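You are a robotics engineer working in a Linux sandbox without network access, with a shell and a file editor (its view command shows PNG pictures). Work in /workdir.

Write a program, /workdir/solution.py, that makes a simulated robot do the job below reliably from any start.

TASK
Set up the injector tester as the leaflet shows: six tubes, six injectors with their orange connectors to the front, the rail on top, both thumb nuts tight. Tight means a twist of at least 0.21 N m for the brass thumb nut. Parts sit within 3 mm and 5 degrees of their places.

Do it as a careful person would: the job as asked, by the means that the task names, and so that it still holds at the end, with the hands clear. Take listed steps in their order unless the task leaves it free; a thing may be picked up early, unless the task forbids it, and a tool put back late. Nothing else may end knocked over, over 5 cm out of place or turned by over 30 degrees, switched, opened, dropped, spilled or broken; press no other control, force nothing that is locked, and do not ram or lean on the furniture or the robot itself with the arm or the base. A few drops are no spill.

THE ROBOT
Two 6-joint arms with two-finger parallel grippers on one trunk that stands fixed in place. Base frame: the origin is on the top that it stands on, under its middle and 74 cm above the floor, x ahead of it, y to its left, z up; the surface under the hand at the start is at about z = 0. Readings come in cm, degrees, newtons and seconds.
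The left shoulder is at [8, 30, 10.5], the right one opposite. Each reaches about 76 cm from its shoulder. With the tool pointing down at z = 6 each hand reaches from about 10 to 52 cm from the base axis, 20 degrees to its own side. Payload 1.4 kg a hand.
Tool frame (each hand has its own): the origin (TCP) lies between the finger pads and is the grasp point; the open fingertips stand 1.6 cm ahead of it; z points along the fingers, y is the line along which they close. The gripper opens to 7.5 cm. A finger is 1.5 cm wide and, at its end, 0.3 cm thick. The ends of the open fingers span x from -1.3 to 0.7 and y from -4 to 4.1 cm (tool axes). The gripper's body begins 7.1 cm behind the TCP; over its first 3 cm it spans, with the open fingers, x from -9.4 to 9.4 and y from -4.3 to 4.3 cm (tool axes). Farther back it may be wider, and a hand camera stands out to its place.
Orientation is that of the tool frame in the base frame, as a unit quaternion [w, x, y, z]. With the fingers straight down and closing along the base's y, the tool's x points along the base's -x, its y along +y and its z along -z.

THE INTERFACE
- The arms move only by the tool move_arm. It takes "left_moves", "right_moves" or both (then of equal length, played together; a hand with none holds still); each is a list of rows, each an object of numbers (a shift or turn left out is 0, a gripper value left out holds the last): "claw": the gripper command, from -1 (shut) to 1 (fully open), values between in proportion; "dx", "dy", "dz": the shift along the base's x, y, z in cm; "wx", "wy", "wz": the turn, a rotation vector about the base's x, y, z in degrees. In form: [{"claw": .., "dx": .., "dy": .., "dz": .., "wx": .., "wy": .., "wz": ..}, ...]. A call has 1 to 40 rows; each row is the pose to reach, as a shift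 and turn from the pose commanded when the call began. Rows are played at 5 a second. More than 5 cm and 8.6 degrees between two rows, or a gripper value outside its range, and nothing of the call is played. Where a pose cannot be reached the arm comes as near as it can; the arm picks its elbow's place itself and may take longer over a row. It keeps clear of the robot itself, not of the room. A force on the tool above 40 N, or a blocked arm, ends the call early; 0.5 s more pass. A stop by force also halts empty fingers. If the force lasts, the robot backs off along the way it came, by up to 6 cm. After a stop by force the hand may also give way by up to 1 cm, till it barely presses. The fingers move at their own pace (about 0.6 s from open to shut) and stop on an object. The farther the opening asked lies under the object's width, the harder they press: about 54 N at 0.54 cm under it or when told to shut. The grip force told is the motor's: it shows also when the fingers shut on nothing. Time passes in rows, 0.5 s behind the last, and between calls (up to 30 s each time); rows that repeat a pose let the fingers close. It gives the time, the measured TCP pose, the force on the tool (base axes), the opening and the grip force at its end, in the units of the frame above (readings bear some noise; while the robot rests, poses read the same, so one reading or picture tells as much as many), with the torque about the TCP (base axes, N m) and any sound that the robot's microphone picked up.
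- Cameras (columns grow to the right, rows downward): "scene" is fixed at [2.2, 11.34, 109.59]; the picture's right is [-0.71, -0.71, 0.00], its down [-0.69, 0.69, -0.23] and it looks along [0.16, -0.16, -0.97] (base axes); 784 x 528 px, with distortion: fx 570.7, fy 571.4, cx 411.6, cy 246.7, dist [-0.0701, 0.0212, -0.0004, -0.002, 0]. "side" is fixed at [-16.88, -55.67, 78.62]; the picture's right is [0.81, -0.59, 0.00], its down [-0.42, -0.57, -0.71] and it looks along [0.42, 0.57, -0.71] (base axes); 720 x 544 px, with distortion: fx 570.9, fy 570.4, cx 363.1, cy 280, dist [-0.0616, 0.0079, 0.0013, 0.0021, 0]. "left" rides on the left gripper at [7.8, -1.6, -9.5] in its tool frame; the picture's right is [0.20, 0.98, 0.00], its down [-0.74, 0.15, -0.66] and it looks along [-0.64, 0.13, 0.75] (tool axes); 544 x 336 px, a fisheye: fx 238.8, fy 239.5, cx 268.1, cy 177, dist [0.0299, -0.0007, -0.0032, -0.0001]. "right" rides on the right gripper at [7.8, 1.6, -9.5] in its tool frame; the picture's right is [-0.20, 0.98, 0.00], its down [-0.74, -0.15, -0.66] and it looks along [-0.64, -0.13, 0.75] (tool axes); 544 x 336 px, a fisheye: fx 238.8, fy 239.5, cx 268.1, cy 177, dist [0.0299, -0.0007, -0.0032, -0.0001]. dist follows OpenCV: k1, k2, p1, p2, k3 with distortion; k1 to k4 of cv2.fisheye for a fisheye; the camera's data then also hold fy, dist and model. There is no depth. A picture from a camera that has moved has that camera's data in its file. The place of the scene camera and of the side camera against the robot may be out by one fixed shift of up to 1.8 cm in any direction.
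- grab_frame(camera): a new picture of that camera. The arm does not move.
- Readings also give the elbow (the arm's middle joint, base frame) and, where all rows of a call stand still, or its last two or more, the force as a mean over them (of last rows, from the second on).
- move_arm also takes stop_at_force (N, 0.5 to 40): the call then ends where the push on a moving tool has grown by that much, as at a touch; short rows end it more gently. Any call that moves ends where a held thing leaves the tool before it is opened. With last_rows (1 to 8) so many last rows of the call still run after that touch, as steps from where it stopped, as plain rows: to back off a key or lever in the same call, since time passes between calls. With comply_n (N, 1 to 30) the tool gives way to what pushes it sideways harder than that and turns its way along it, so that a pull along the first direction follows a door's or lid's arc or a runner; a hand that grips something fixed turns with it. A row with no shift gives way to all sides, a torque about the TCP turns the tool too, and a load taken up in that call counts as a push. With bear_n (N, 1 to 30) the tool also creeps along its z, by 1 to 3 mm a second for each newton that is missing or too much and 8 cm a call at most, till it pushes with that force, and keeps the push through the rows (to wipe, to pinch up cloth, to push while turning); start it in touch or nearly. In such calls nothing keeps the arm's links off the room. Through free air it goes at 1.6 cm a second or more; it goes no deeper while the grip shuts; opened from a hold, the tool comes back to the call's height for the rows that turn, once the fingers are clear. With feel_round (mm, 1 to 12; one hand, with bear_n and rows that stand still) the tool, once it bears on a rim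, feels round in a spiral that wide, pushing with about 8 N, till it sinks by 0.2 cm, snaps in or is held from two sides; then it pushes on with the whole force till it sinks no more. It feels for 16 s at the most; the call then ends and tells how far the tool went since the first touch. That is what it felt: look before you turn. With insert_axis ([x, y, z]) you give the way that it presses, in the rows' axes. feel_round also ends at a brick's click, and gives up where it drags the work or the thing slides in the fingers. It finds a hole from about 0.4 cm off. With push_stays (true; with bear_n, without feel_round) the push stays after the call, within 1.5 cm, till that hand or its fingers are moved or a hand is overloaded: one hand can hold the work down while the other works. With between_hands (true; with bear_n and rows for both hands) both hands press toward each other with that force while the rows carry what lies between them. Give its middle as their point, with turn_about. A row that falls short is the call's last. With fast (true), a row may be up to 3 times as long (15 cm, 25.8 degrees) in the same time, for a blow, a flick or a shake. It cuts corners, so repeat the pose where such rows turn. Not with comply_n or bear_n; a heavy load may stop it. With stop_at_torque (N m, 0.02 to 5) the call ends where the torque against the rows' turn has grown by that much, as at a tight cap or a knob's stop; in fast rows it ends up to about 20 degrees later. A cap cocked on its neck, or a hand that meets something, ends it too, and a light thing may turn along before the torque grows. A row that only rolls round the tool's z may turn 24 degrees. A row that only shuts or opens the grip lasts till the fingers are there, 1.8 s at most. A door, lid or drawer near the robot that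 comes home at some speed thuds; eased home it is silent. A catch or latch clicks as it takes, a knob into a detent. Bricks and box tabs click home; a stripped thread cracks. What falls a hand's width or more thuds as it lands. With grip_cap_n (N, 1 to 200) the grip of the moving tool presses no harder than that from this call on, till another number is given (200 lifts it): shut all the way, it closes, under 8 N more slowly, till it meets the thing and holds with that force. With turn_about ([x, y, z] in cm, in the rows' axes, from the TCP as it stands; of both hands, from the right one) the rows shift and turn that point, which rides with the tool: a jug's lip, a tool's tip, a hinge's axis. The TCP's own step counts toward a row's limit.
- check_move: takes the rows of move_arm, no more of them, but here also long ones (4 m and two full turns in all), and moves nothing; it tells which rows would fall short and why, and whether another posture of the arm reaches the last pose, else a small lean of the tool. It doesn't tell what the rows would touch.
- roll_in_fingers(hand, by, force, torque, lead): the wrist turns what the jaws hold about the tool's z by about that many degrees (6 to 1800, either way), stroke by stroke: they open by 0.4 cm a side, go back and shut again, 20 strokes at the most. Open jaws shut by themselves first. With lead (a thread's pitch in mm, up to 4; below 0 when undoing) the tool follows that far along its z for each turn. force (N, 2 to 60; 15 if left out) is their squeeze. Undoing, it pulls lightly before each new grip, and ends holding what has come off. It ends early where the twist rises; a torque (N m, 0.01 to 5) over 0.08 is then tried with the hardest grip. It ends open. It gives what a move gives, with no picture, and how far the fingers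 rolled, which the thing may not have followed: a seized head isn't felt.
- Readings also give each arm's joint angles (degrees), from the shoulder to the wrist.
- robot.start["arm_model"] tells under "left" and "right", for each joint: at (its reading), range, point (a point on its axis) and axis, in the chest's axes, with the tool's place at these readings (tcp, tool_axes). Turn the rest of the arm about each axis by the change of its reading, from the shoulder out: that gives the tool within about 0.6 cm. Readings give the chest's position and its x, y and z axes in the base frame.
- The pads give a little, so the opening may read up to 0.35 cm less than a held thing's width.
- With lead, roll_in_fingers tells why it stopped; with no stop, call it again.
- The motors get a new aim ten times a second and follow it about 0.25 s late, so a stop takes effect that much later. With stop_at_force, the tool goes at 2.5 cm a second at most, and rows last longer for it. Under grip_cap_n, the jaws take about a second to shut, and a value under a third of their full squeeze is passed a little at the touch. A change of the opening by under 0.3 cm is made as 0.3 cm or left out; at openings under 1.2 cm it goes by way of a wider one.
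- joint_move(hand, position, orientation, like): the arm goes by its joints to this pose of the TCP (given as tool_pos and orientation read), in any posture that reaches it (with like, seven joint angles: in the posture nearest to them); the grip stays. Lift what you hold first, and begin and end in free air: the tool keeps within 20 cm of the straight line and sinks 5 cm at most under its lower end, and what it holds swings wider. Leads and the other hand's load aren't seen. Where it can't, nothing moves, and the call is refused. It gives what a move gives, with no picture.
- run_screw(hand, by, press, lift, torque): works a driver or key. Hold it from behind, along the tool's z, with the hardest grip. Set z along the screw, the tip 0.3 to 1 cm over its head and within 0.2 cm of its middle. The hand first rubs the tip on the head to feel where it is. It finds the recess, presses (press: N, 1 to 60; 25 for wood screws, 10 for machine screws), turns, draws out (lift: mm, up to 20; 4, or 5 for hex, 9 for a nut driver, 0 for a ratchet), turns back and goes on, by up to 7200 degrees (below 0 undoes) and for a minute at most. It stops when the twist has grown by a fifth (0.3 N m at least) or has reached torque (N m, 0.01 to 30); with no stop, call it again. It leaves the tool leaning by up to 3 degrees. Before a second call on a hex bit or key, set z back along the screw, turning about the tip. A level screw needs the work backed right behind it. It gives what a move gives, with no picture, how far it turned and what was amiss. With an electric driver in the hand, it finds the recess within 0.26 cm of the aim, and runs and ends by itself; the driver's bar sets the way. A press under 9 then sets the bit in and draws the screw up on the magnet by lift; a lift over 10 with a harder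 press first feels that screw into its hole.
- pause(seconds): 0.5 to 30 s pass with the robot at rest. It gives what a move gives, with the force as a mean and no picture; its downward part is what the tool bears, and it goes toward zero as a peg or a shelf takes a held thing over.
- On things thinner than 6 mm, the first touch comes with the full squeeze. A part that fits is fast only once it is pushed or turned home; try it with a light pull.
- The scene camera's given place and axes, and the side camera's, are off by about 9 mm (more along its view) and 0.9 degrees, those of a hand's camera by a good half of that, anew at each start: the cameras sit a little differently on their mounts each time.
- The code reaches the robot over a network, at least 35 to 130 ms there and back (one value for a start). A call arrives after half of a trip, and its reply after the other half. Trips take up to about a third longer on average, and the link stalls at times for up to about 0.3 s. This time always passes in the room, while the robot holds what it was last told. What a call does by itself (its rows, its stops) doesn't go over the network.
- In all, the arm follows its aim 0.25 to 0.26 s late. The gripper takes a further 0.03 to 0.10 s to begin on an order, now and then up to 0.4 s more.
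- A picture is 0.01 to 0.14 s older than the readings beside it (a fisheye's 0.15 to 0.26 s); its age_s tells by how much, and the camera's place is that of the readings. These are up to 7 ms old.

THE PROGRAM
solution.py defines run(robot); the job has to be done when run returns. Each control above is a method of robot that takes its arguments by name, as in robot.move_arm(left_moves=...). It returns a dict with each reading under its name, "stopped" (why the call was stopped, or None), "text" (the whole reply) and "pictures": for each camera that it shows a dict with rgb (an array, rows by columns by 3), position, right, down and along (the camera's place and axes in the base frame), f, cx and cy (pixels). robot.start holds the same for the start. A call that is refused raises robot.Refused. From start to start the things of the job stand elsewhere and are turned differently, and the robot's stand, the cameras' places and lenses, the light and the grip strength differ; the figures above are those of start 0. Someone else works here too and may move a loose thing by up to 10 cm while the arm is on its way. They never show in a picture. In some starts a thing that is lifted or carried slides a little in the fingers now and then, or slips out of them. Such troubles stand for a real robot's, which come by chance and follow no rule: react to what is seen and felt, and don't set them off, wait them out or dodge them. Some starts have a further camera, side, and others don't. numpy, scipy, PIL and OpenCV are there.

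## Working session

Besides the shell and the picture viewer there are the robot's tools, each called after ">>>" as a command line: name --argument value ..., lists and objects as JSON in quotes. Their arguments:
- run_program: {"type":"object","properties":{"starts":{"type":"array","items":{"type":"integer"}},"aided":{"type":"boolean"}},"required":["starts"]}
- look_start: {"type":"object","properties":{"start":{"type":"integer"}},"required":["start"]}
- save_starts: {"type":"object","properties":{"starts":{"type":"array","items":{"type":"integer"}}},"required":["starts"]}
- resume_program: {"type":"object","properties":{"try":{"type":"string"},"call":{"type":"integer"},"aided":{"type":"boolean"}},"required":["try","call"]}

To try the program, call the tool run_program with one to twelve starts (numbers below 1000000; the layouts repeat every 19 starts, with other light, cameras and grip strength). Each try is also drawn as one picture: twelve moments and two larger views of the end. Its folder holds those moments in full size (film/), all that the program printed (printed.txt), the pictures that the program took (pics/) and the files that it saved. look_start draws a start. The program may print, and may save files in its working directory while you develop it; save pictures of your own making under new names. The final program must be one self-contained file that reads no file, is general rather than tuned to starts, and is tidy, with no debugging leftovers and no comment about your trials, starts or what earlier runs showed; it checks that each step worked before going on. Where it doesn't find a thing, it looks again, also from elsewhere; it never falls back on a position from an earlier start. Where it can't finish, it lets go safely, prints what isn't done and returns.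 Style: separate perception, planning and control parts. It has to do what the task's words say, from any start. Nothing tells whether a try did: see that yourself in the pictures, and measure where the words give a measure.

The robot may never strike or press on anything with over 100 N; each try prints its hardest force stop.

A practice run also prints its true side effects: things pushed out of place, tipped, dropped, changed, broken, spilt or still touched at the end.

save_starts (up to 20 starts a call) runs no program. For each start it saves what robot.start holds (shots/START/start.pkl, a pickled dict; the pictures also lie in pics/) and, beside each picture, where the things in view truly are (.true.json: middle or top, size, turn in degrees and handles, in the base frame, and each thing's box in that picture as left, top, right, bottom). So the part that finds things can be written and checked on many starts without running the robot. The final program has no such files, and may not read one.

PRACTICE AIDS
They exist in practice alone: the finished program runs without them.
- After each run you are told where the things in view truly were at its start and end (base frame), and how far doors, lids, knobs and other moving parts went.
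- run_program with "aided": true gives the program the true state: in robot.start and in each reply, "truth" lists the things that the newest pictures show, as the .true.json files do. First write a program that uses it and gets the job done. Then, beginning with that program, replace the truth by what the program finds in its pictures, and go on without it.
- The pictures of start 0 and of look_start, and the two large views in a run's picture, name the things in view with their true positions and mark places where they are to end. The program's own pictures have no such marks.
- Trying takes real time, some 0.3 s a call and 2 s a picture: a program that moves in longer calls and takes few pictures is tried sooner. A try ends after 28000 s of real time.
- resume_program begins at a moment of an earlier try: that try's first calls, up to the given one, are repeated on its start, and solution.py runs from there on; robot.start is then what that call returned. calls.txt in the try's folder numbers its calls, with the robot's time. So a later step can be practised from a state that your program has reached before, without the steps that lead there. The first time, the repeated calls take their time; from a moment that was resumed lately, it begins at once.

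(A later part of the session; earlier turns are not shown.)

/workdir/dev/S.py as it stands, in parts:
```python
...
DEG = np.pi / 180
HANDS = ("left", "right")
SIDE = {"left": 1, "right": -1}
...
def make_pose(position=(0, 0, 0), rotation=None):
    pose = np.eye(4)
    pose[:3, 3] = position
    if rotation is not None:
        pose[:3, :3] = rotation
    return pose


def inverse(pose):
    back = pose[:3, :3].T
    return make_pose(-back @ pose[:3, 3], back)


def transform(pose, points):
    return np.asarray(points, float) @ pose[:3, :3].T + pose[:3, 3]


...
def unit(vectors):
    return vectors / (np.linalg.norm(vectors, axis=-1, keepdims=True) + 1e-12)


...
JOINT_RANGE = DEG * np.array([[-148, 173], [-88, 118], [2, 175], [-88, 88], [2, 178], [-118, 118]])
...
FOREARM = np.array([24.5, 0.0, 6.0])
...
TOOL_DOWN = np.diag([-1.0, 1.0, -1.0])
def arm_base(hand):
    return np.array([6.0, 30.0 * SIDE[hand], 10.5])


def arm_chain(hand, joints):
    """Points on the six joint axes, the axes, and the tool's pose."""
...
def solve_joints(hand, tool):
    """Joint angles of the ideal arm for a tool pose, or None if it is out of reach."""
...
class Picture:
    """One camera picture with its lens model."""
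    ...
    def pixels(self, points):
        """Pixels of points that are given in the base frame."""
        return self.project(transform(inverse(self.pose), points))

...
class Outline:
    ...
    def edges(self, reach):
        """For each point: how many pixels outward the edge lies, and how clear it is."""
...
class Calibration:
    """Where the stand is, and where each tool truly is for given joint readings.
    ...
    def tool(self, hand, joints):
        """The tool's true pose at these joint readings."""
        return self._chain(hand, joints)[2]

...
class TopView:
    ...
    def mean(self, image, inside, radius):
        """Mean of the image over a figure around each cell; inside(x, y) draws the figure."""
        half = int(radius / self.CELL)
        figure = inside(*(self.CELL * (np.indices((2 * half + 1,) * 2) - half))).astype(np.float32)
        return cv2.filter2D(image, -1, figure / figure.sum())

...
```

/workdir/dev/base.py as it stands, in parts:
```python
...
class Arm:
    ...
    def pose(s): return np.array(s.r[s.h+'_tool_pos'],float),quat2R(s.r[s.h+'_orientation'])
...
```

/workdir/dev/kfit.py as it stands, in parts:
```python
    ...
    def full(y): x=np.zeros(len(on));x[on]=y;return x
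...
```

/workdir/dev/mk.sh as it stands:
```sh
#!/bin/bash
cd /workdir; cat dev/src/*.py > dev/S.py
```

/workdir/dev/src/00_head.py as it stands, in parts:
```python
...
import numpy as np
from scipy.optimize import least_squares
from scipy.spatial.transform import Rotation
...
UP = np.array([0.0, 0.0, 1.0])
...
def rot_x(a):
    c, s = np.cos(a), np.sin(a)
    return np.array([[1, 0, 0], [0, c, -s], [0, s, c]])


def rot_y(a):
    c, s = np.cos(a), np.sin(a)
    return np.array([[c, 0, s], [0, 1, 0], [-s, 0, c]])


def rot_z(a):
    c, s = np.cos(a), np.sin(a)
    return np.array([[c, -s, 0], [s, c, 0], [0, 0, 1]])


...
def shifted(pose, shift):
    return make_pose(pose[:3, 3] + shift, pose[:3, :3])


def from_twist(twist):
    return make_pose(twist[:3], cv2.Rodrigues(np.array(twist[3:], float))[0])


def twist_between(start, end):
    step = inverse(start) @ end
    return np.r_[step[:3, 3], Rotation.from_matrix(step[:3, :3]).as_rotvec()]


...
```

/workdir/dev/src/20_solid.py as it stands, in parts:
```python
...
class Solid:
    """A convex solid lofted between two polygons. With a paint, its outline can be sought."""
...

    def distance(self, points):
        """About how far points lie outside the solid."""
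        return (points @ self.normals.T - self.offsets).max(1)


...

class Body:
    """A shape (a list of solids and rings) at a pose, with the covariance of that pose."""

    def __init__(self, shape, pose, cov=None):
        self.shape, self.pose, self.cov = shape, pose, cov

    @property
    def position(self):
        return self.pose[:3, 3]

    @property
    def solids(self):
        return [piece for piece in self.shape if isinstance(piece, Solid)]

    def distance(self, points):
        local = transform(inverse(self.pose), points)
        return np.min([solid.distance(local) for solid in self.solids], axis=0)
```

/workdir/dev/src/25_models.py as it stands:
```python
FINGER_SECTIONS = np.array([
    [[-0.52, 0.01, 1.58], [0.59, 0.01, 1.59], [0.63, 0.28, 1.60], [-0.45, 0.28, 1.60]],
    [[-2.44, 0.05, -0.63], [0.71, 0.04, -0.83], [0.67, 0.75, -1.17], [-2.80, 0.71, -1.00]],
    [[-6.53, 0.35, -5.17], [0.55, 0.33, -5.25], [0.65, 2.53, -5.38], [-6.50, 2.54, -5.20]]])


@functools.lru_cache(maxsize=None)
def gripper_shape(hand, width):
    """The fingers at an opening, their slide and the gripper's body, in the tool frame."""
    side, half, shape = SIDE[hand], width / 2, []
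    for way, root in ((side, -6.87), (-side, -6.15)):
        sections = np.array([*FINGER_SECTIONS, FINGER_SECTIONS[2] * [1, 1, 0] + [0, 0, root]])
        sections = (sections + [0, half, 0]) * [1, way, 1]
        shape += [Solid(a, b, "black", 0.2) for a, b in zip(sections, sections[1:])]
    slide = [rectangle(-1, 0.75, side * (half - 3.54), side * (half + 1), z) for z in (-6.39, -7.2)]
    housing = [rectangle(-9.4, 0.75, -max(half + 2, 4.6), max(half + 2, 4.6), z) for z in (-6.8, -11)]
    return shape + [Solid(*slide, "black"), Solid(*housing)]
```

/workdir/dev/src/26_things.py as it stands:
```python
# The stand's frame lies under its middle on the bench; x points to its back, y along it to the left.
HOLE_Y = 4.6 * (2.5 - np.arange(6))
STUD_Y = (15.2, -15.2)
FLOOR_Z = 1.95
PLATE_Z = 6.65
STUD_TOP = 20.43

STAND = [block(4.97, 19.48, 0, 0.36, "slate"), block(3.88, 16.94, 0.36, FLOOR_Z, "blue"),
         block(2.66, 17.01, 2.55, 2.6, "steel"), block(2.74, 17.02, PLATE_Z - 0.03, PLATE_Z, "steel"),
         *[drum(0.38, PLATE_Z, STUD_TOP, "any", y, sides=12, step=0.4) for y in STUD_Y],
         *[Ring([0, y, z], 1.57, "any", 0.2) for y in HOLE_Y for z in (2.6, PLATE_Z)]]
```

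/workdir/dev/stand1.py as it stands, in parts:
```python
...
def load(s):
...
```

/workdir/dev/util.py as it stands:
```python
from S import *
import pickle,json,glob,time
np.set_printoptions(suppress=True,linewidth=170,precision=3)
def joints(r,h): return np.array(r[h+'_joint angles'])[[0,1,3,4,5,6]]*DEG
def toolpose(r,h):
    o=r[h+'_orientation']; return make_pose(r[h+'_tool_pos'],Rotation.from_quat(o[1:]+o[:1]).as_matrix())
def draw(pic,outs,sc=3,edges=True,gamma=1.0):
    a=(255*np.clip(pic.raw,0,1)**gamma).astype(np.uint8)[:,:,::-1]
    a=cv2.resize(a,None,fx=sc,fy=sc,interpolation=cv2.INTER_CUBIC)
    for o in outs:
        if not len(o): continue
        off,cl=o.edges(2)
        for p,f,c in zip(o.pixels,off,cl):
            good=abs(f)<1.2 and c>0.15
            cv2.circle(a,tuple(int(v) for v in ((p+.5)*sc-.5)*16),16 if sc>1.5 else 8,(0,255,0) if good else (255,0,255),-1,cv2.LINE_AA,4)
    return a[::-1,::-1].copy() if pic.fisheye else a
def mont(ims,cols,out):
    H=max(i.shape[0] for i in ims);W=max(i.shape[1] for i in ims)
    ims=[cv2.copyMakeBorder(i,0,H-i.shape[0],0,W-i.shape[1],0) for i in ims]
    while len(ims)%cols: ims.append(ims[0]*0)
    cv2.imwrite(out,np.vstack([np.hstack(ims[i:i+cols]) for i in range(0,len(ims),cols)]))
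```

View /workdir/start0/pics/000_side.png

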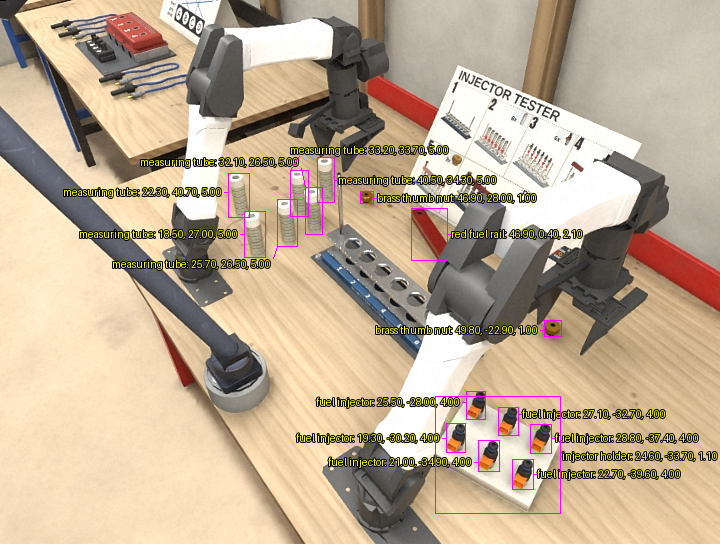

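```bash
cd /workdir/dev; ./mk.sh; cat > t0.py <<'E'
from util import *
L=pickle.load(open('../runs/003_start19/log.pkl','rb'))
for h in HANDS:
    d=[];e=[]
    for x in L:
        if x['kind']=='move' and x['h']==h:
            r=x['r'];q=solve_joints(h,toolpose(r,h))
            if q is None: continue
            d.append((q-joints(r,h))/DEG)
            qc=solve_joints(h,make_pose(x['cp'],x['cR']))
            if qc is not None: e.append((q-qc)/DEG)
    d=np.array(d);e=np.array(e);print(h,d.mean(0),d.std(0));print('  track',np.median(e,0),np.percentile(abs(e),80,axis=0))
x=[x for x in L if x['kind']=='move'][5];print(x['r']['text'])
x=[x for x in L if x['kind']=='grab'][5];print({k:v for k,v in list(x['r']['pictures'].values())[0].items() if k!='rgb'});print(x['r']['truth'][:3])
E
python3 t0.py; cat p2.py | head -50
```

```text
left [-0.001  0.014 -0.025  0.014 -0.002 -0.   ] [0.052 0.055 0.086 0.081 0.069 0.069]
  track [ 19.001  -2.805   5.453 -14.614  -0.044  45.256] [24.234  9.822 15.894 23.443 15.339 51.962]
right [ 0.005  0.022 -0.032  0.027 -0.002  0.004] [0.047 0.067 0.089 0.08  0.065 0.057]
  track [ 0.106 -0.051 -0.082  0.024  0.121  0.173] [0.31  0.388 0.539 0.502 0.344 0.499]
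time_s: 12.8
left_tool_pos: [2.11, 57.95, 28.11]
left_orientation: [-0.175, 0.735, -0.621, -0.211]
left_wrist_force: [0.5, -2.2, -2.6]
left_wrist_torque: [0.03, -0.04, -0.03]
left_gripper_width: 7.5
left_grasp_force: 0.0
left_joint angles: [-97.4, -7.7, 0.0, 77.3, 78.7, 91.4, 1.8]
left_elbow: [6.21, 28.49, 36.7]
right_tool_pos: [2.16, -57.95, 27.92]
right_orientation: [0.174, 0.737, 0.619, -0.207]
right_wrist_force: [0.6, 3.1, -3.2]
right_wrist_torque: [0.04, 0.02, -0.04]
right_gripper_width: 7.5
right_grasp_force: 0.0
right_joint angles: [-97.4, -7.6, 0.0, 77.5, 78.8, 91.4, 2.2]
right_elbow: [6.18, -28.48, 36.72]
right joints allow a turn about the tool's z of: [120.0, -130.0]
chest position: [-0.0, 0.0, 10.49]
chest axes: [[1.0, 0.0, 0.0], [0.0, 1.0, 0.0], [0.0, 0.0, 1.0]]
{'position': array([ 6.08,  0.33, 36.78]), 'right': array([-0.575,  0.502, -0.646]), 'down': array([0.451, 0.853, 0.262]), 'along': array([ 0.683, -0.141, -0.717]), 'f': 238.8, 'cx': 268.1, 'cy': 177.0, 'fy': 239.5, 'dist': array([ 0.03 , -0.001, -0.003, -0.   ]), 'model': 'fisheye', 'age_s': 0.204}
[{'name': 'measuring tube', 'centre': [25.7, 26.5, 5.0], 'size': [3.0, 3.0, 10.0], 'yaw': 5.0, 'tilt': 0, 'foot_top_z': [0.0, 10.0]}, {'name': 'fuel injector', 'centre': [19.3, -30.2, 4.0], 'size': [1.9, 3.4, 6.8], 'yaw': -70.0, 'tilt': 0, 'foot_top_z': [0.6, 7.4]}, {'name': 'measuring tube', 'centre': [18.5, 27.0, 5.0], 'size': [3.0, 3.0, 10.0], 'yaw': -117.0, 'tilt': 0, 'foot_top_z': [0.0, 10.0]}]
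def run(robot):
    rng=np.random.default_rng(1)
    L=Arm(robot,'left'); R=Arm(robot,'right')
    try:
        L.move([40,30,28],ori(0,32)); R.move([40,-30,28],ori(0,32))
        for A,sg in((L,1),(R,-1)):
            A.move([28,sg*52,28],ori(sg*45,32)); A.move([2,sg*58,28],ori(sg*100,32))
        L.grab('scene',tag='scene'); L.grab('side',tag='side')
        for A,sg in((L,1),(R,-1)):
            A.move([28,sg*52,28],ori(sg*45,32)); A.move([36,sg*30,28],ori(0,32))
            n=0
            while n<30:
                p=np.array([rng.uniform(20,48),sg*rng.uniform(-12,45),rng.uniform(25,29)])
                az=np.degrees(np.arctan2(0-p[1]*1.0,38-p[0]))+rng.uniform(-25,25); tl=rng.uniform(5,35)
                Rm=ori(az,tl)@Rx(np.radians(rng.uniform(-25,25)))
                q=ik(A.h,p,Rm)
                if not ok(q,3) or abs(q[5])>100: continue
                c=p+Rm@[7.8,0,-9.5]; d=Rm.T@(np.array([32,0,3])-c); 
                e=np.degrees(np.arctan2(-d[0],d[2]))
                if not(8<e<45) or abs(d[1])>0.6*np.hypot(d[0],d[2]) or c[2]<26: continue
                A.move(p,Rm); A.grab(tag='hi'); n+=1
            A.move([22,sg*3,26],ori(-sg*30,30)); A.move([22,sg*3,16],ori(-sg*30,15))
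            n=0
            while n<14:
                p=np.array([rng.uniform(24,34),rng.uniform(-6,6),rng.uniform(10,19)])
                Rm=ori(-sg*rng.uniform(-10,40),rng.uniform(0,25))
                if not ok(ik(A.h,p,Rm),3): continue
                A.move(p,Rm); A.grab(tag='lo'); n+=1
            A.move([22,0,14],ori(-sg*40,5))
            A.move([16,0,10],ori(-sg*70,-5))
            for cl in (1,0.6,0.2,-0.2,-0.5,-1):
                A.move(A.cp,claw=cl,hold=3); A.grab(tag='fing')
            A.move([22,sg*3,28],ori(-sg*30,35),claw=1);A.move([36,sg*30,28],ori(0,32))
            A.move([28,sg*52,28],ori(sg*45,32)); A.move([2,sg*58,28],ori(sg*100,32))
    finally: save()
    print('.'*3000)
```

```bash
cd /workdir/dev; cat > t0.py <<'E'
from util import *
L=pickle.load(open('../runs/003_start19/log.pkl','rb'))
n=0
for x in L:
    if x['kind']=='move' and x['h']=='left':
        r=x['r'];e=np.array(r['left_tool_pos'])-x['cp']
        if np.linalg.norm(e)>1 and n<2: n+=1;print(x['cp'],e,r['stopped'],r['text'][:500]);print('--')
print(pickle.load(open('../shots/0/start.pkl','rb'))['text'][-600:])
E
python3 t0.py; ls ../runs/003_start19/pics | head -5; ls ../runs/003_start0/pics | head -4
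```

```text
[39.31  16.52  25.308] [-11.1   -11.12    2.132] None time_s: 21.3
left_tool_pos: [28.21, 5.4, 27.44]
left_orientation: [0.139, 0.34, 0.91, -0.192]
left_wrist_force: [-1.2, 0.5, -0.7]
left_wrist_torque: [-0.06, 0.0, 0.01]
left_gripper_width: 7.5
left_grasp_force: 0.1
left_joint angles: [40.1, 10.5, 0.0, 58.8, 87.4, 74.9, 2.2]
left_elbow: [11.21, 25.6, 36.52]
left hand out of reach, approached as far as the arm can: row 3 (row 3: joint 4 at its end (1 is at the shoulder); short by 1.6 cm and 6.0 degrees)
right_tool_pos: [2.12, -58.0, 27.99]
right_or
--
[34.17 32.75 26.18] [-10.57 -12.     1.84] None time_s: 23.2
left_tool_pos: [23.6, 20.75, 28.02]
left_orientation: [0.208, 0.135, 0.943, -0.223]
left_wrist_force: [1.3, -0.5, 2.3]
left_wrist_torque: [0.03, -0.05, 0.03]
left_gripper_width: 7.5
left_grasp_force: 0.0
left_joint angles: [7.3, -20.8, 0.0, 88.0, 87.3, 64.5, -3.2]
left_elbow: [-1.32, 30.89, 35.2]
left hand out of reach, approached as far as the arm can: row 6 (row 6: joint 4 at its end (1 is at the shoulder); short by 1.0 cm and 1.0 degrees)
right_tool_pos: [2.12, -58.0, 27.99]
righ
--
ce: [0.4, 0.1, 0.2]
left_wrist_torque: [0.0, -0.02, 0.01]
left_gripper_width: 7.51
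left_grasp_force: 0.0
left_joint angles: [0.2, 25.0, 0.0, 71.5, 83.7, 89.8, 0.5]
left_elbow: [19.19, 29.9, 34.41]
right_tool_pos: [39.86, -29.78, 13.77]
right_orientation: [0.002, 0.004, 1.0, 0.002]
right_wrist_force: [-0.3, -0.4, -0.9]
right_wrist_torque: [0.05, 0.01, 0.0]
right_gripper_width: 7.51
right_grasp_force: 0.1
right_joint angles: [0.2, 25.1, 0.0, 70.9, 83.8, 89.8, 0.6]
right_elbow: [19.2, -29.89, 34.4]
chest position: [-0.02, 0.01, 10.5]
chest axes: [[1.0, 0.0, 0.0], [0.0, 1.0, 0.0], [0.0, 0.0, 1.0]]
000_left.json
000_left.png
000_right.json
000_right.png
000_scene.json
000_left.json
000_left.png
000_right.json
000_right.png
```

```bash
cd /workdir/dev; cat >> src/25_models.py <<'E'
def row_of_balls(start, end, radius, count):
    return np.c_[np.linspace(start, end, count), np.full(count, radius)]


HAND_BALLS = {hand: np.vstack([row_of_balls([-4.4, 0, -11], [-4.4, 0, -19], 3.8, 4),
                               row_of_balls([0, 0, -14], [6, -1.2 * SIDE[hand], -13], 2.0, 4),
                               [8.4, -1.7 * SIDE[hand], -10.3, 2.6]]) for hand in HANDS}
MAST_BALLS = np.vstack([[0, 0, 1, 7], row_of_balls([0, 0, 5], [0, 0, 60], 3.0, 20)])


def arm_balls(hand, joints):
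    """Balls (x, y, z, radius) that cover an arm: those of its foot and upper arm, and those beyond."""
    (base, shoulder, elbow, knuckle, wrist, _), axes, tool = arm_chain(hand, joints)
    bend = elbow + FOREARM[2] * np.cross(unit(knuckle - elbow), axes[2])
    cheek = 4.0 * SIDE[hand] * axes[4]
    on_hand = HAND_BALLS[hand]
    return (np.vstack([row_of_balls(base * [1, 1, 0], base, 4.8, 4), row_of_balls(shoulder, elbow, 4.3, 9)]),
            np.vstack([row_of_balls(bend, knuckle, 4.0, 9), row_of_balls(knuckle + cheek, wrist + cheek, 4.0, 3),
                       np.c_[transform(tool, on_hand[:, :3]), on_hand[:, 3]]]))


E
./mk.sh; cat > t0.py <<'E'
from util import *
ims=[]
for s in range(19):
    r=pickle.load(open(f'../shots/{s}/start.pkl','rb'))
    if 'side' not in r['pictures']: continue
    p=Picture(r['pictures']['side']);a=draw(p,[],sc=1.5)
    for h in HANDS:
        for b in np.vstack([*arm_balls(h,joints(r,h)),MAST_BALLS]):
            px=p.pixels(b[:3]);d=transform(inverse(p.pose),b[:3])[2]
            if d>5: cv2.circle(a,tuple(int(v*1.5) for v in px),int(1.5*b[3]*p.focal[0]/d),(0,255,0),1)
    ims.append(a);print(s,p.pose[:3,3],end=';')
mont(ims[:4],2,'../v/a.png')
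E
python3 t0.py
```

```text
0 [-16.88 -55.67  78.62];1 [ 19.4  -59.3   81.32];2 [ -5.65 -56.93  88.26];3 [-1.03 56.96 90.41];4 [-13.39 -73.6  112.53];5 [-24.47 -57.12  85.66];6 [-27.16 -78.45  87.62];7 [ -47.8  -100.17  119.61];8 [-19.14 -57.43 122.9 ];9 [  2.94 -43.13  89.  ];10 [-18.35 -65.96 120.  ];11 [ -1.57  79.28 114.09];12 [-31.5   87.73 151.52];13 [-19.37  40.91  87.29];14 [35.54 44.64 90.68];15 [ -5.69 -55.84  72.13];16 [-40.95  68.78  94.35];17 [ -45.12 -129.99  106.13];18 [-17.69 111.06 113.95];
```

View /workdir/v/a.png

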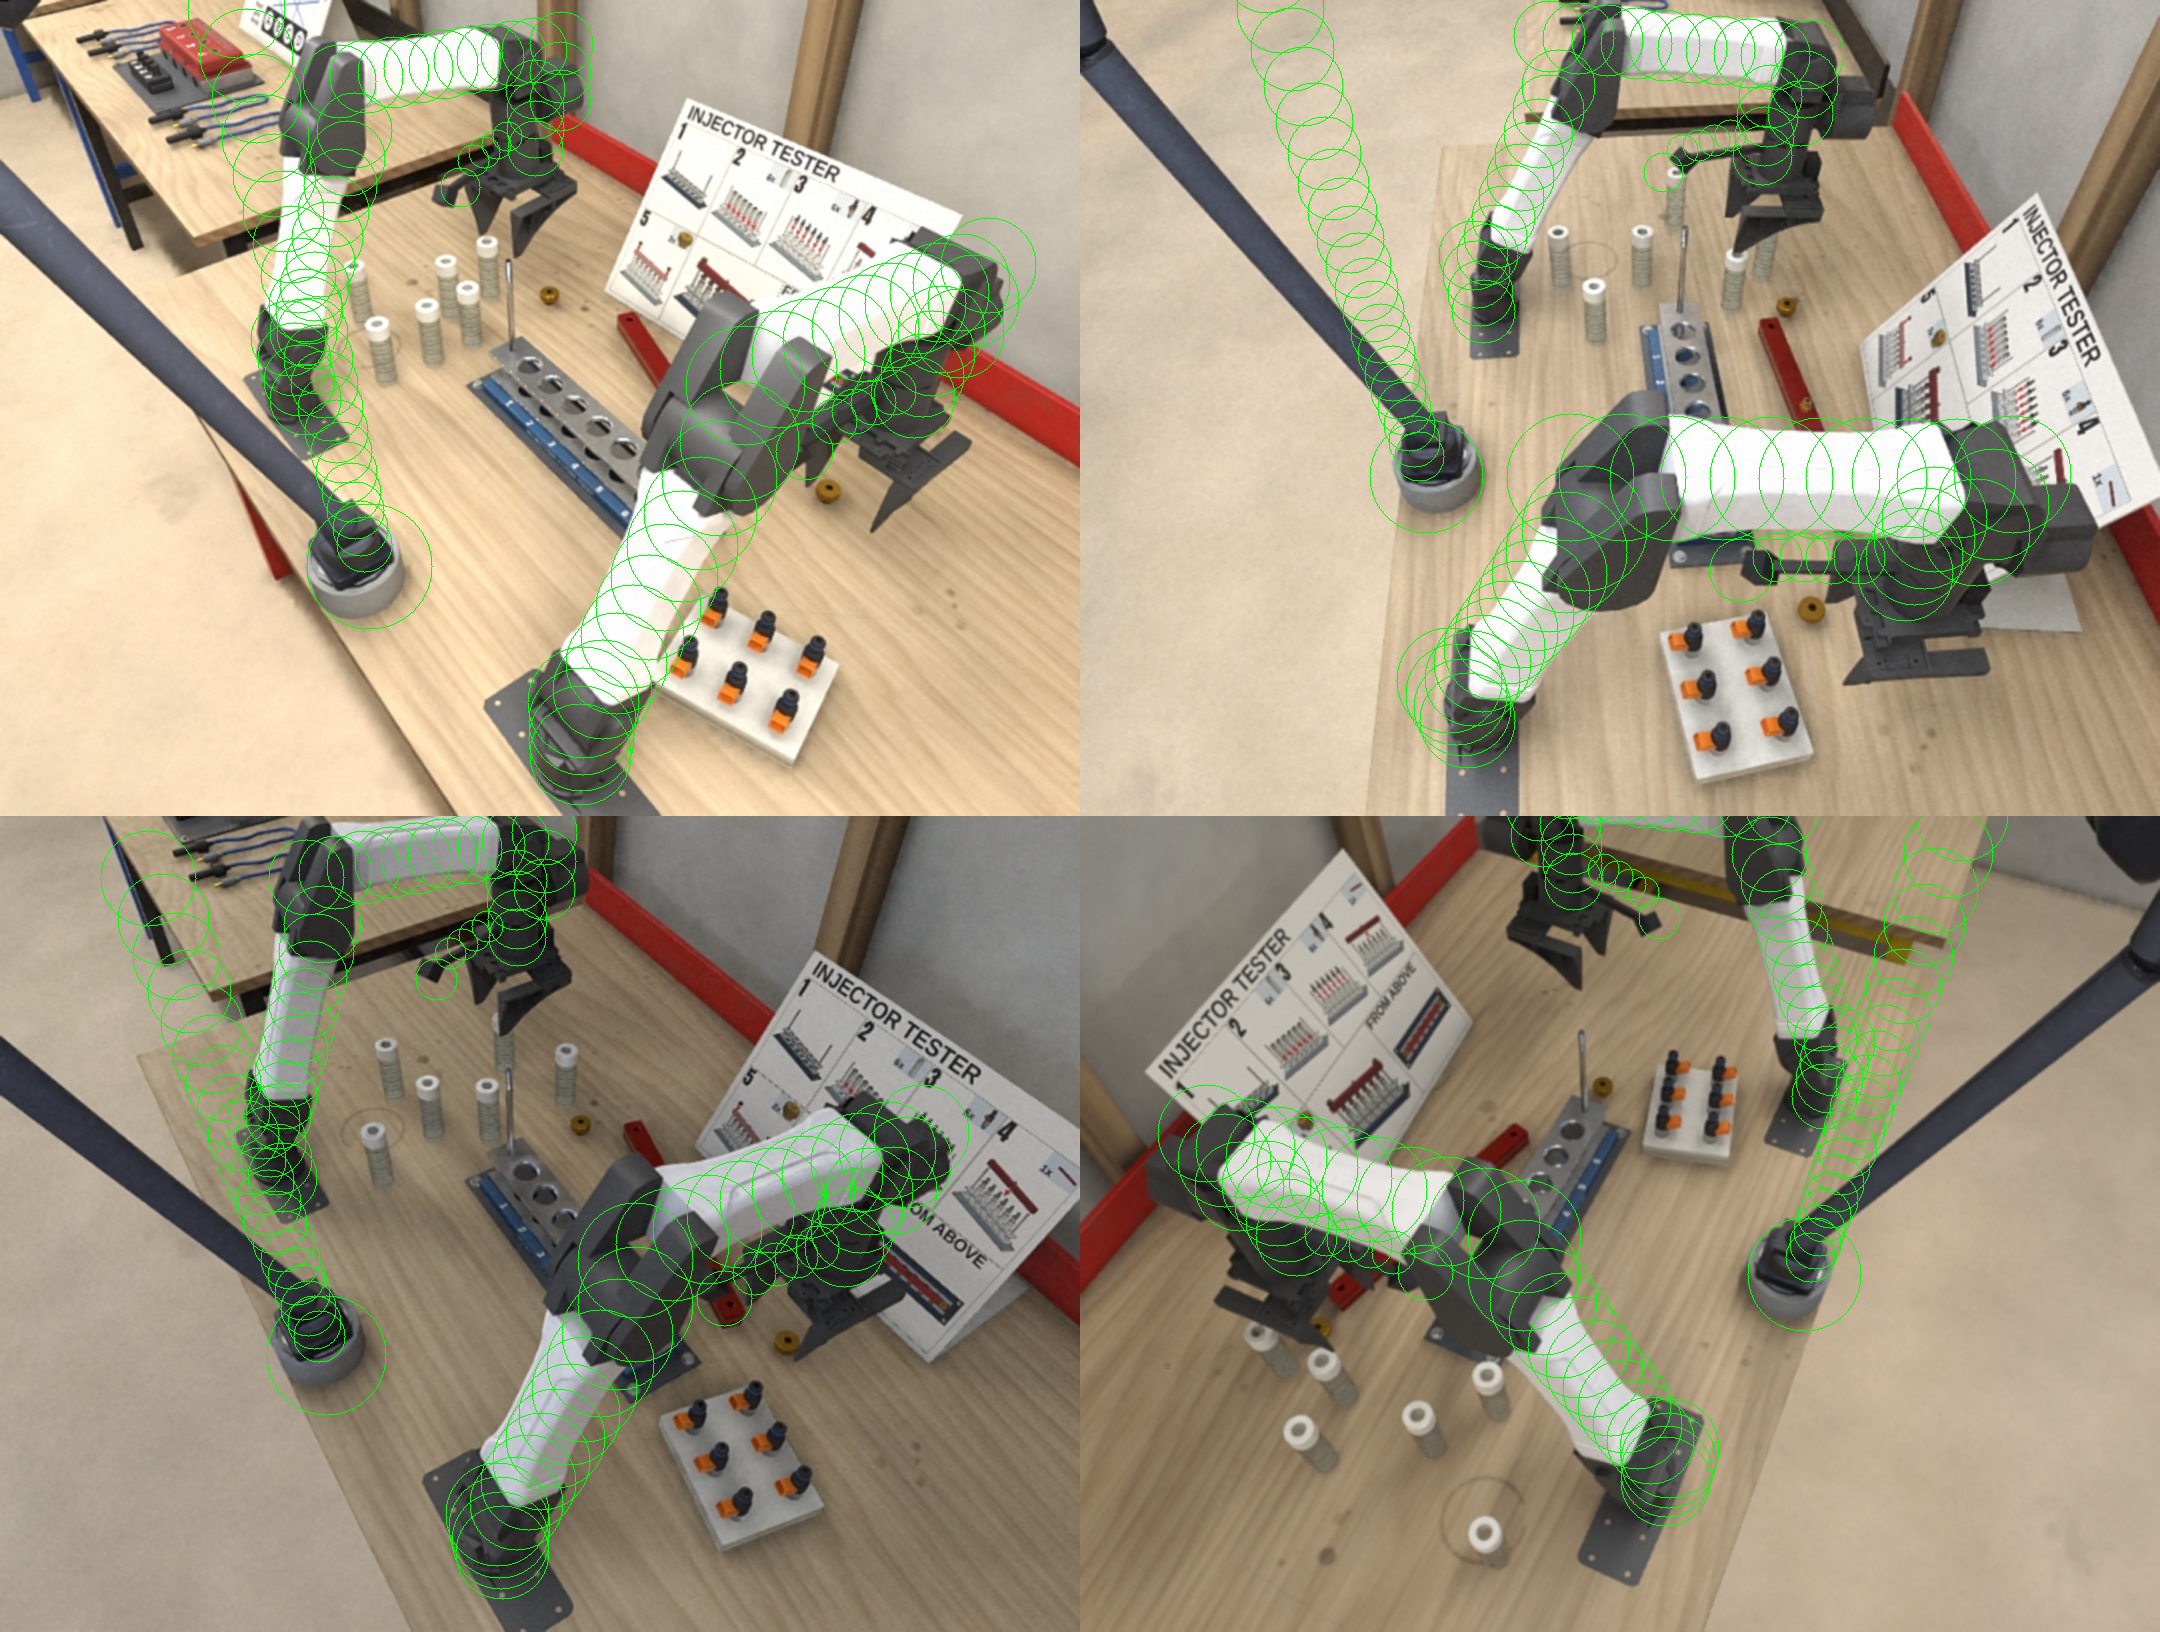

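```bash
cd /workdir/dev; python3 - <<'E'
s=open('src/25_models.py').read()
i=s.index('HAND_BALLS')
s=s[:i]+'''HAND_BALLS = {hand: np.vstack([row_of_balls([-4.4, 0, -11], [-4.4, 0, -19], 3.8, 4),
                               row_of_balls([0, 0, -14.5], [7, -1.5 * SIDE[hand], -13], 1.8, 4),
                               [8.5, -1.75 * SIDE[hand], -10.6, 2.3]]) for hand in HANDS}
MAST_BALLS = np.vstack([[0, 0, 2, 6.5], row_of_balls([0, 0, 7], [-12, 0, 50], 3.5, 12)])


def arm_balls(hand, joints):
    """Balls (x, y, z, radius) that cover an arm: those of its foot and upper arm, and those beyond."""
    (base, shoulder, elbow, knuckle, wrist, _), axes, tool = arm_chain(hand, joints)
    motor = wrist + 6.5 * SIDE[hand] * axes[4]
    on_hand = HAND_BALLS[hand]
    return (np.vstack([row_of_balls(base * [1, 1, 0], base, 4.5, 4), row_of_balls(shoulder, elbow, 4.0, 9)]),
            np.vstack([row_of_balls((elbow + knuckle) / 2, knuckle, 4.0, 4), row_of_balls(knuckle, motor, 4.3, 3),
                       np.c_[transform(tool, on_hand[:, :3]), on_hand[:, 3]]]))


'''
s=s.replace('return shape + [Solid(*slide, "black"), Solid(*housing)]','return (*shape, Solid(*slide, "black"), Solid(*housing))')
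open('src/25_models.py','w').write(s)
s=open('src/26_things.py').read()
s=s.replace('STAND = [block','STAND = (block').replace('for z in (2.6, PLATE_Z)]]','for z in (2.6, PLATE_Z)])')
open('src/26_things.py','w').write(s)
s=open('src/20_solid.py').read()
s=s.replace('''class Body:
    """A shape (a list of solids and rings) at a pose, with the covariance of that pose."""
''','''@functools.lru_cache(maxsize=None)
def surface_points(shape):
    """Points spread over a shape's surface, more densely on small solids and on edges."""
    clouds = []
    for solid in shape:
        if isinstance(solid, Solid):
            spacing = np.clip(solid.radius / 9, 0.9, 2.5)
            low, high = solid.corners.min(0), solid.corners.max(0)
            grid = np.stack(np.meshgrid(*[np.linspace(a, b, int((b - a) / spacing) + 2)
                                          for a, b in zip(low, high)]), -1).reshape(-1, 3)
            heights = grid @ solid.normals.T - solid.offsets
            grid -= heights.max(1)[:, None] * solid.normals[heights.argmax(1)]
            clouds += [solid.corners, solid.points,
                       grid[(np.abs(heights.max(1)) < 0.6 * spacing) & (solid.distance(grid) < 0.02)]]
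    points = np.vstack(clouds)
    return points[np.unique(np.floor(points / 0.8), axis=0, return_index=True)[1]]


class Body:
    """A shape (a tuple of solids and rings) at a pose, with the covariance of that pose."""
''')
s=s.replace('''    def distance(self, points):
        local =''','''    @property
    def surface(self):
        return transform(self.pose, surface_points(self.shape))

    def distance(self, points):
        local =''')
open('src/20_solid.py','w').write(s)
E
cat > src/60_space.py <<'E'
# ======================================================================================
# Planning: free space and paths
# ======================================================================================

def tool_pose(position, heading, tilt, lean=0.0):
    """A tool that points down, tilted toward heading and leaning about that direction."""
    return make_pose(position, rot_z(heading) @ rot_x(lean) @ rot_y(-tilt) @ TOOL_DOWN)


def straight(start, end, step=1.5, turn_deg=5.0):
    """Poses on the straight way from start (left out) to end."""
    shift = end[:3, 3] - start[:3, 3]
    turn = twist_between(start, end)[3:]
    count = int(max(np.linalg.norm(shift) / step, np.linalg.norm(turn) / DEG / turn_deg)) + 1
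    return [shifted(start @ from_twist(np.r_[0, 0, 0, turn * k / count]), shift * k / count)
            for k in range(1, count + 1)]


class Space:
    """The room that one arm has, with a given opening and load, among the things around it."""

    def __init__(self, hand, calibration, obstacles, balls, width, load=None):
        self.hand, self.calibration = hand, calibration
        clouds = [np.c_[body.surface, np.zeros(len(body.surface))] for body in obstacles]
        self.balls = np.vstack([*clouds, balls, MAST_BALLS])
        carried = [Body(gripper_shape(hand, round(width, 1)), np.eye(4))] + ([load] if load else [])
        solids = [(body.pose, solid) for body in carried for solid in body.solids]
        self.normals = np.vstack([solid.normals @ pose[:3, :3].T for pose, solid in solids])
        self.offsets = np.hstack([solid.offsets + solid.normals @ pose[:3, :3].T @ pose[:3, 3]
                                  for pose, solid in solids])
        self.firsts = np.cumsum([0] + [len(solid.offsets) for _, solid in solids[:-1]])
        self.corners = np.vstack([transform(pose, solid.corners) for pose, solid in solids])

    def slack(self, tool):
        """Degrees that the joints have left at a tool pose; below 0 if it cannot be reached."""
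        joints = self.calibration.joints(self.hand, tool)
        if joints is None:
            return -90.0
        return min((joints - JOINT_RANGE[:, 0]).min(), (JOINT_RANGE[:, 1] - joints).min()) / DEG

    def lowest(self, tool):
        """Height of the lowest point of the gripper, its camera and its load."""
        camera = HAND_BALLS[self.hand][-1]
        return min(transform(tool, self.corners)[:, 2].min(), transform(tool, camera[:3])[2] - camera[3])

    def gap(self, tool):
        """The least distance (up to 3 cm) to anything but the bench; below 0 if the pose is not possible."""
        if self.slack(tool) < 0 or self.lowest(tool) < -0.3:
            return -9.0
        near, far = arm_balls(self.hand, solve_joints(self.hand, tool))
        balls = np.vstack([self.balls, near])
        to_links = (cdist(far[:, :3], balls[:, :3]) - far[:, 3:]).min(0) - balls[:, 3]
        local = transform(inverse(tool), balls[:, :3])
        reach = balls[:, 3:] + 3
        close = np.all((local > self.corners.min(0) - reach) & (local < self.corners.max(0) + reach), 1)
        heights = local[close] @ self.normals.T - self.offsets
        to_hand = np.maximum.reduceat(heights, self.firsts, 1).min(1) - balls[close, 3]
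        return min(to_links.min() - 0.5, to_hand.min(initial=3.0))

    def least_gap(self, poses, enough=-np.inf):
        """The least gap over some poses; the search ends at the first that is under enough."""
        least = 3.0
        for pose in poses:
            least = min(least, self.gap(pose))
            if least < enough:
                break
        return least

    def raised(self, tool, height, inward=0.0):
        """A pose above tool, tilted outward as far as the wrist needs, with nothing below height."""
        out = unit((tool[:3, 3] - arm_base(self.hand)) * [1, 1, 0])
        for back, tilt in itertools.product((0, 4, 8), DEG * np.arange(0, 70, 4)):
            turn = Rotation.from_rotvec(tilt * np.cross(out, UP)).as_matrix()
            pose = make_pose(tool[:3, 3] - (inward + back) * out, turn @ tool[:3, :3])
            pose = shifted(pose, max(0, height - self.lowest(pose)) * UP)
            if self.slack(pose) > 1:
                return pose
        return None

    def swing(self, start, end):
        """Poses on the way on which all joints turn evenly."""
        first, last = solve_joints(self.hand, start), solve_joints(self.hand, end)
        count = int(np.max(np.abs(last - first) / DEG / [2.5, 2.5, 3, 4, 4, 5])) + 1
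        return [arm_chain(self.hand, joints)[2] for joints in np.linspace(first, last, count + 1)[1:]]

    def passable(self, way, start, margin):
        """Whether a way keeps the margin, but for its ends, which may lie nearer to things."""
        ends = [(pose, min(self.gap(pose), self.lowest(pose)) - 0.15) for pose in (start, way[-1])]
        for pose in way[len(way) // 2::4] + way[::-1]:
            needed = min([margin] + [gap + 0.1 * np.linalg.norm(pose[:3, 3] - end[:3, 3]) for end, gap in ends])
            if min(self.gap(pose), self.lowest(pose)) < max(needed, -1):
                return False
        return True

    def way(self, start, end, height=0.0, margin=1.5):
        """A free way from start to end that crosses at least at the given height, or None."""
        for inward, rise in itertools.product((0, 8, 16), (0, 4, 8, 12, 17, 23)):
            above = self.raised(start, height + rise, inward), self.raised(end, height + rise, inward)
            if above[0] is None or above[1] is None:
                continue
            for climb in (straight, self.swing):
                way = climb(start, above[0]) + self.swing(*above) + climb(above[1], end)
                if self.passable(way, start, margin):
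                    return way
        return self.detour(start, end, margin)

    def detour(self, start, end, margin, tries=400):
        """A free way found by growing two trees of random postures toward each other, or None."""
        random = np.random.default_rng(0)
        trees = [[(solve_joints(self.hand, pose), [pose])] for pose in (start, end)]
        for attempt in range(tries):
            grown, other = trees[attempt % 2], trees[1 - attempt % 2]
            joints, way = grown[random.integers(len(grown))]
            joints = joints + DEG * random.normal(size=6) * [15, 15, 15, 20, 12, 25] * random.uniform(0.2, 1.5)
            pose = arm_chain(self.hand, joints)[2]
            if self.gap(pose) < 0 or not np.allclose(solve_joints(self.hand, pose), joints, atol=0.01):
                continue
            branch = self.swing(way[-1], pose)
            if self.passable(branch, way[-1], margin):
                grown.append((joints, way + branch))
                rest = min(other, key=lambda node: np.linalg.norm(node[0] - joints))[1]
                link = self.swing(pose, rest[-1])
                if self.gap(pose) >= margin and self.passable(link, pose, margin):
                    whole = way + branch + link + rest[::-1]
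                    return whole[::-1] if attempt % 2 else whole
        return None


E
sed -i 's/^from scipy.optimize import least_squares/from scipy.spatial.distance import cdist/' src/00_head.py; grep -n least_squares src/*; ./mk.sh; python3 -c "
from util import *
c=Calibration(make_pose([32,0,0]))
sp=Space('left',c,[Body(STAND,c.stand)],np.zeros((0,4)),7.5);print(len(sp.balls))
a=tool_pose([40,30,14],0,5*DEG);b=tool_pose([32,0,12],-50*DEG,15*DEG)
t=time.time()
for i in range(200): g=sp.gap(b)
print(g,(time.time()-t)/200)
t=time.time()
for i in range(200): g=sp.slack(b)
print(g,(time.time()-t)/200)
t=time.time();w=sp.way(a,b,11);print(len(w),time.time()-t)
t=time.time();w=sp.detour(a,b,1.5);print(len(w),time.time()-t)
"
```

```text
957
3.0 0.0004582798480987549
23.11852167884145 0.0001161181926727295
26 0.023705244064331055
25 0.017106056213378906
```

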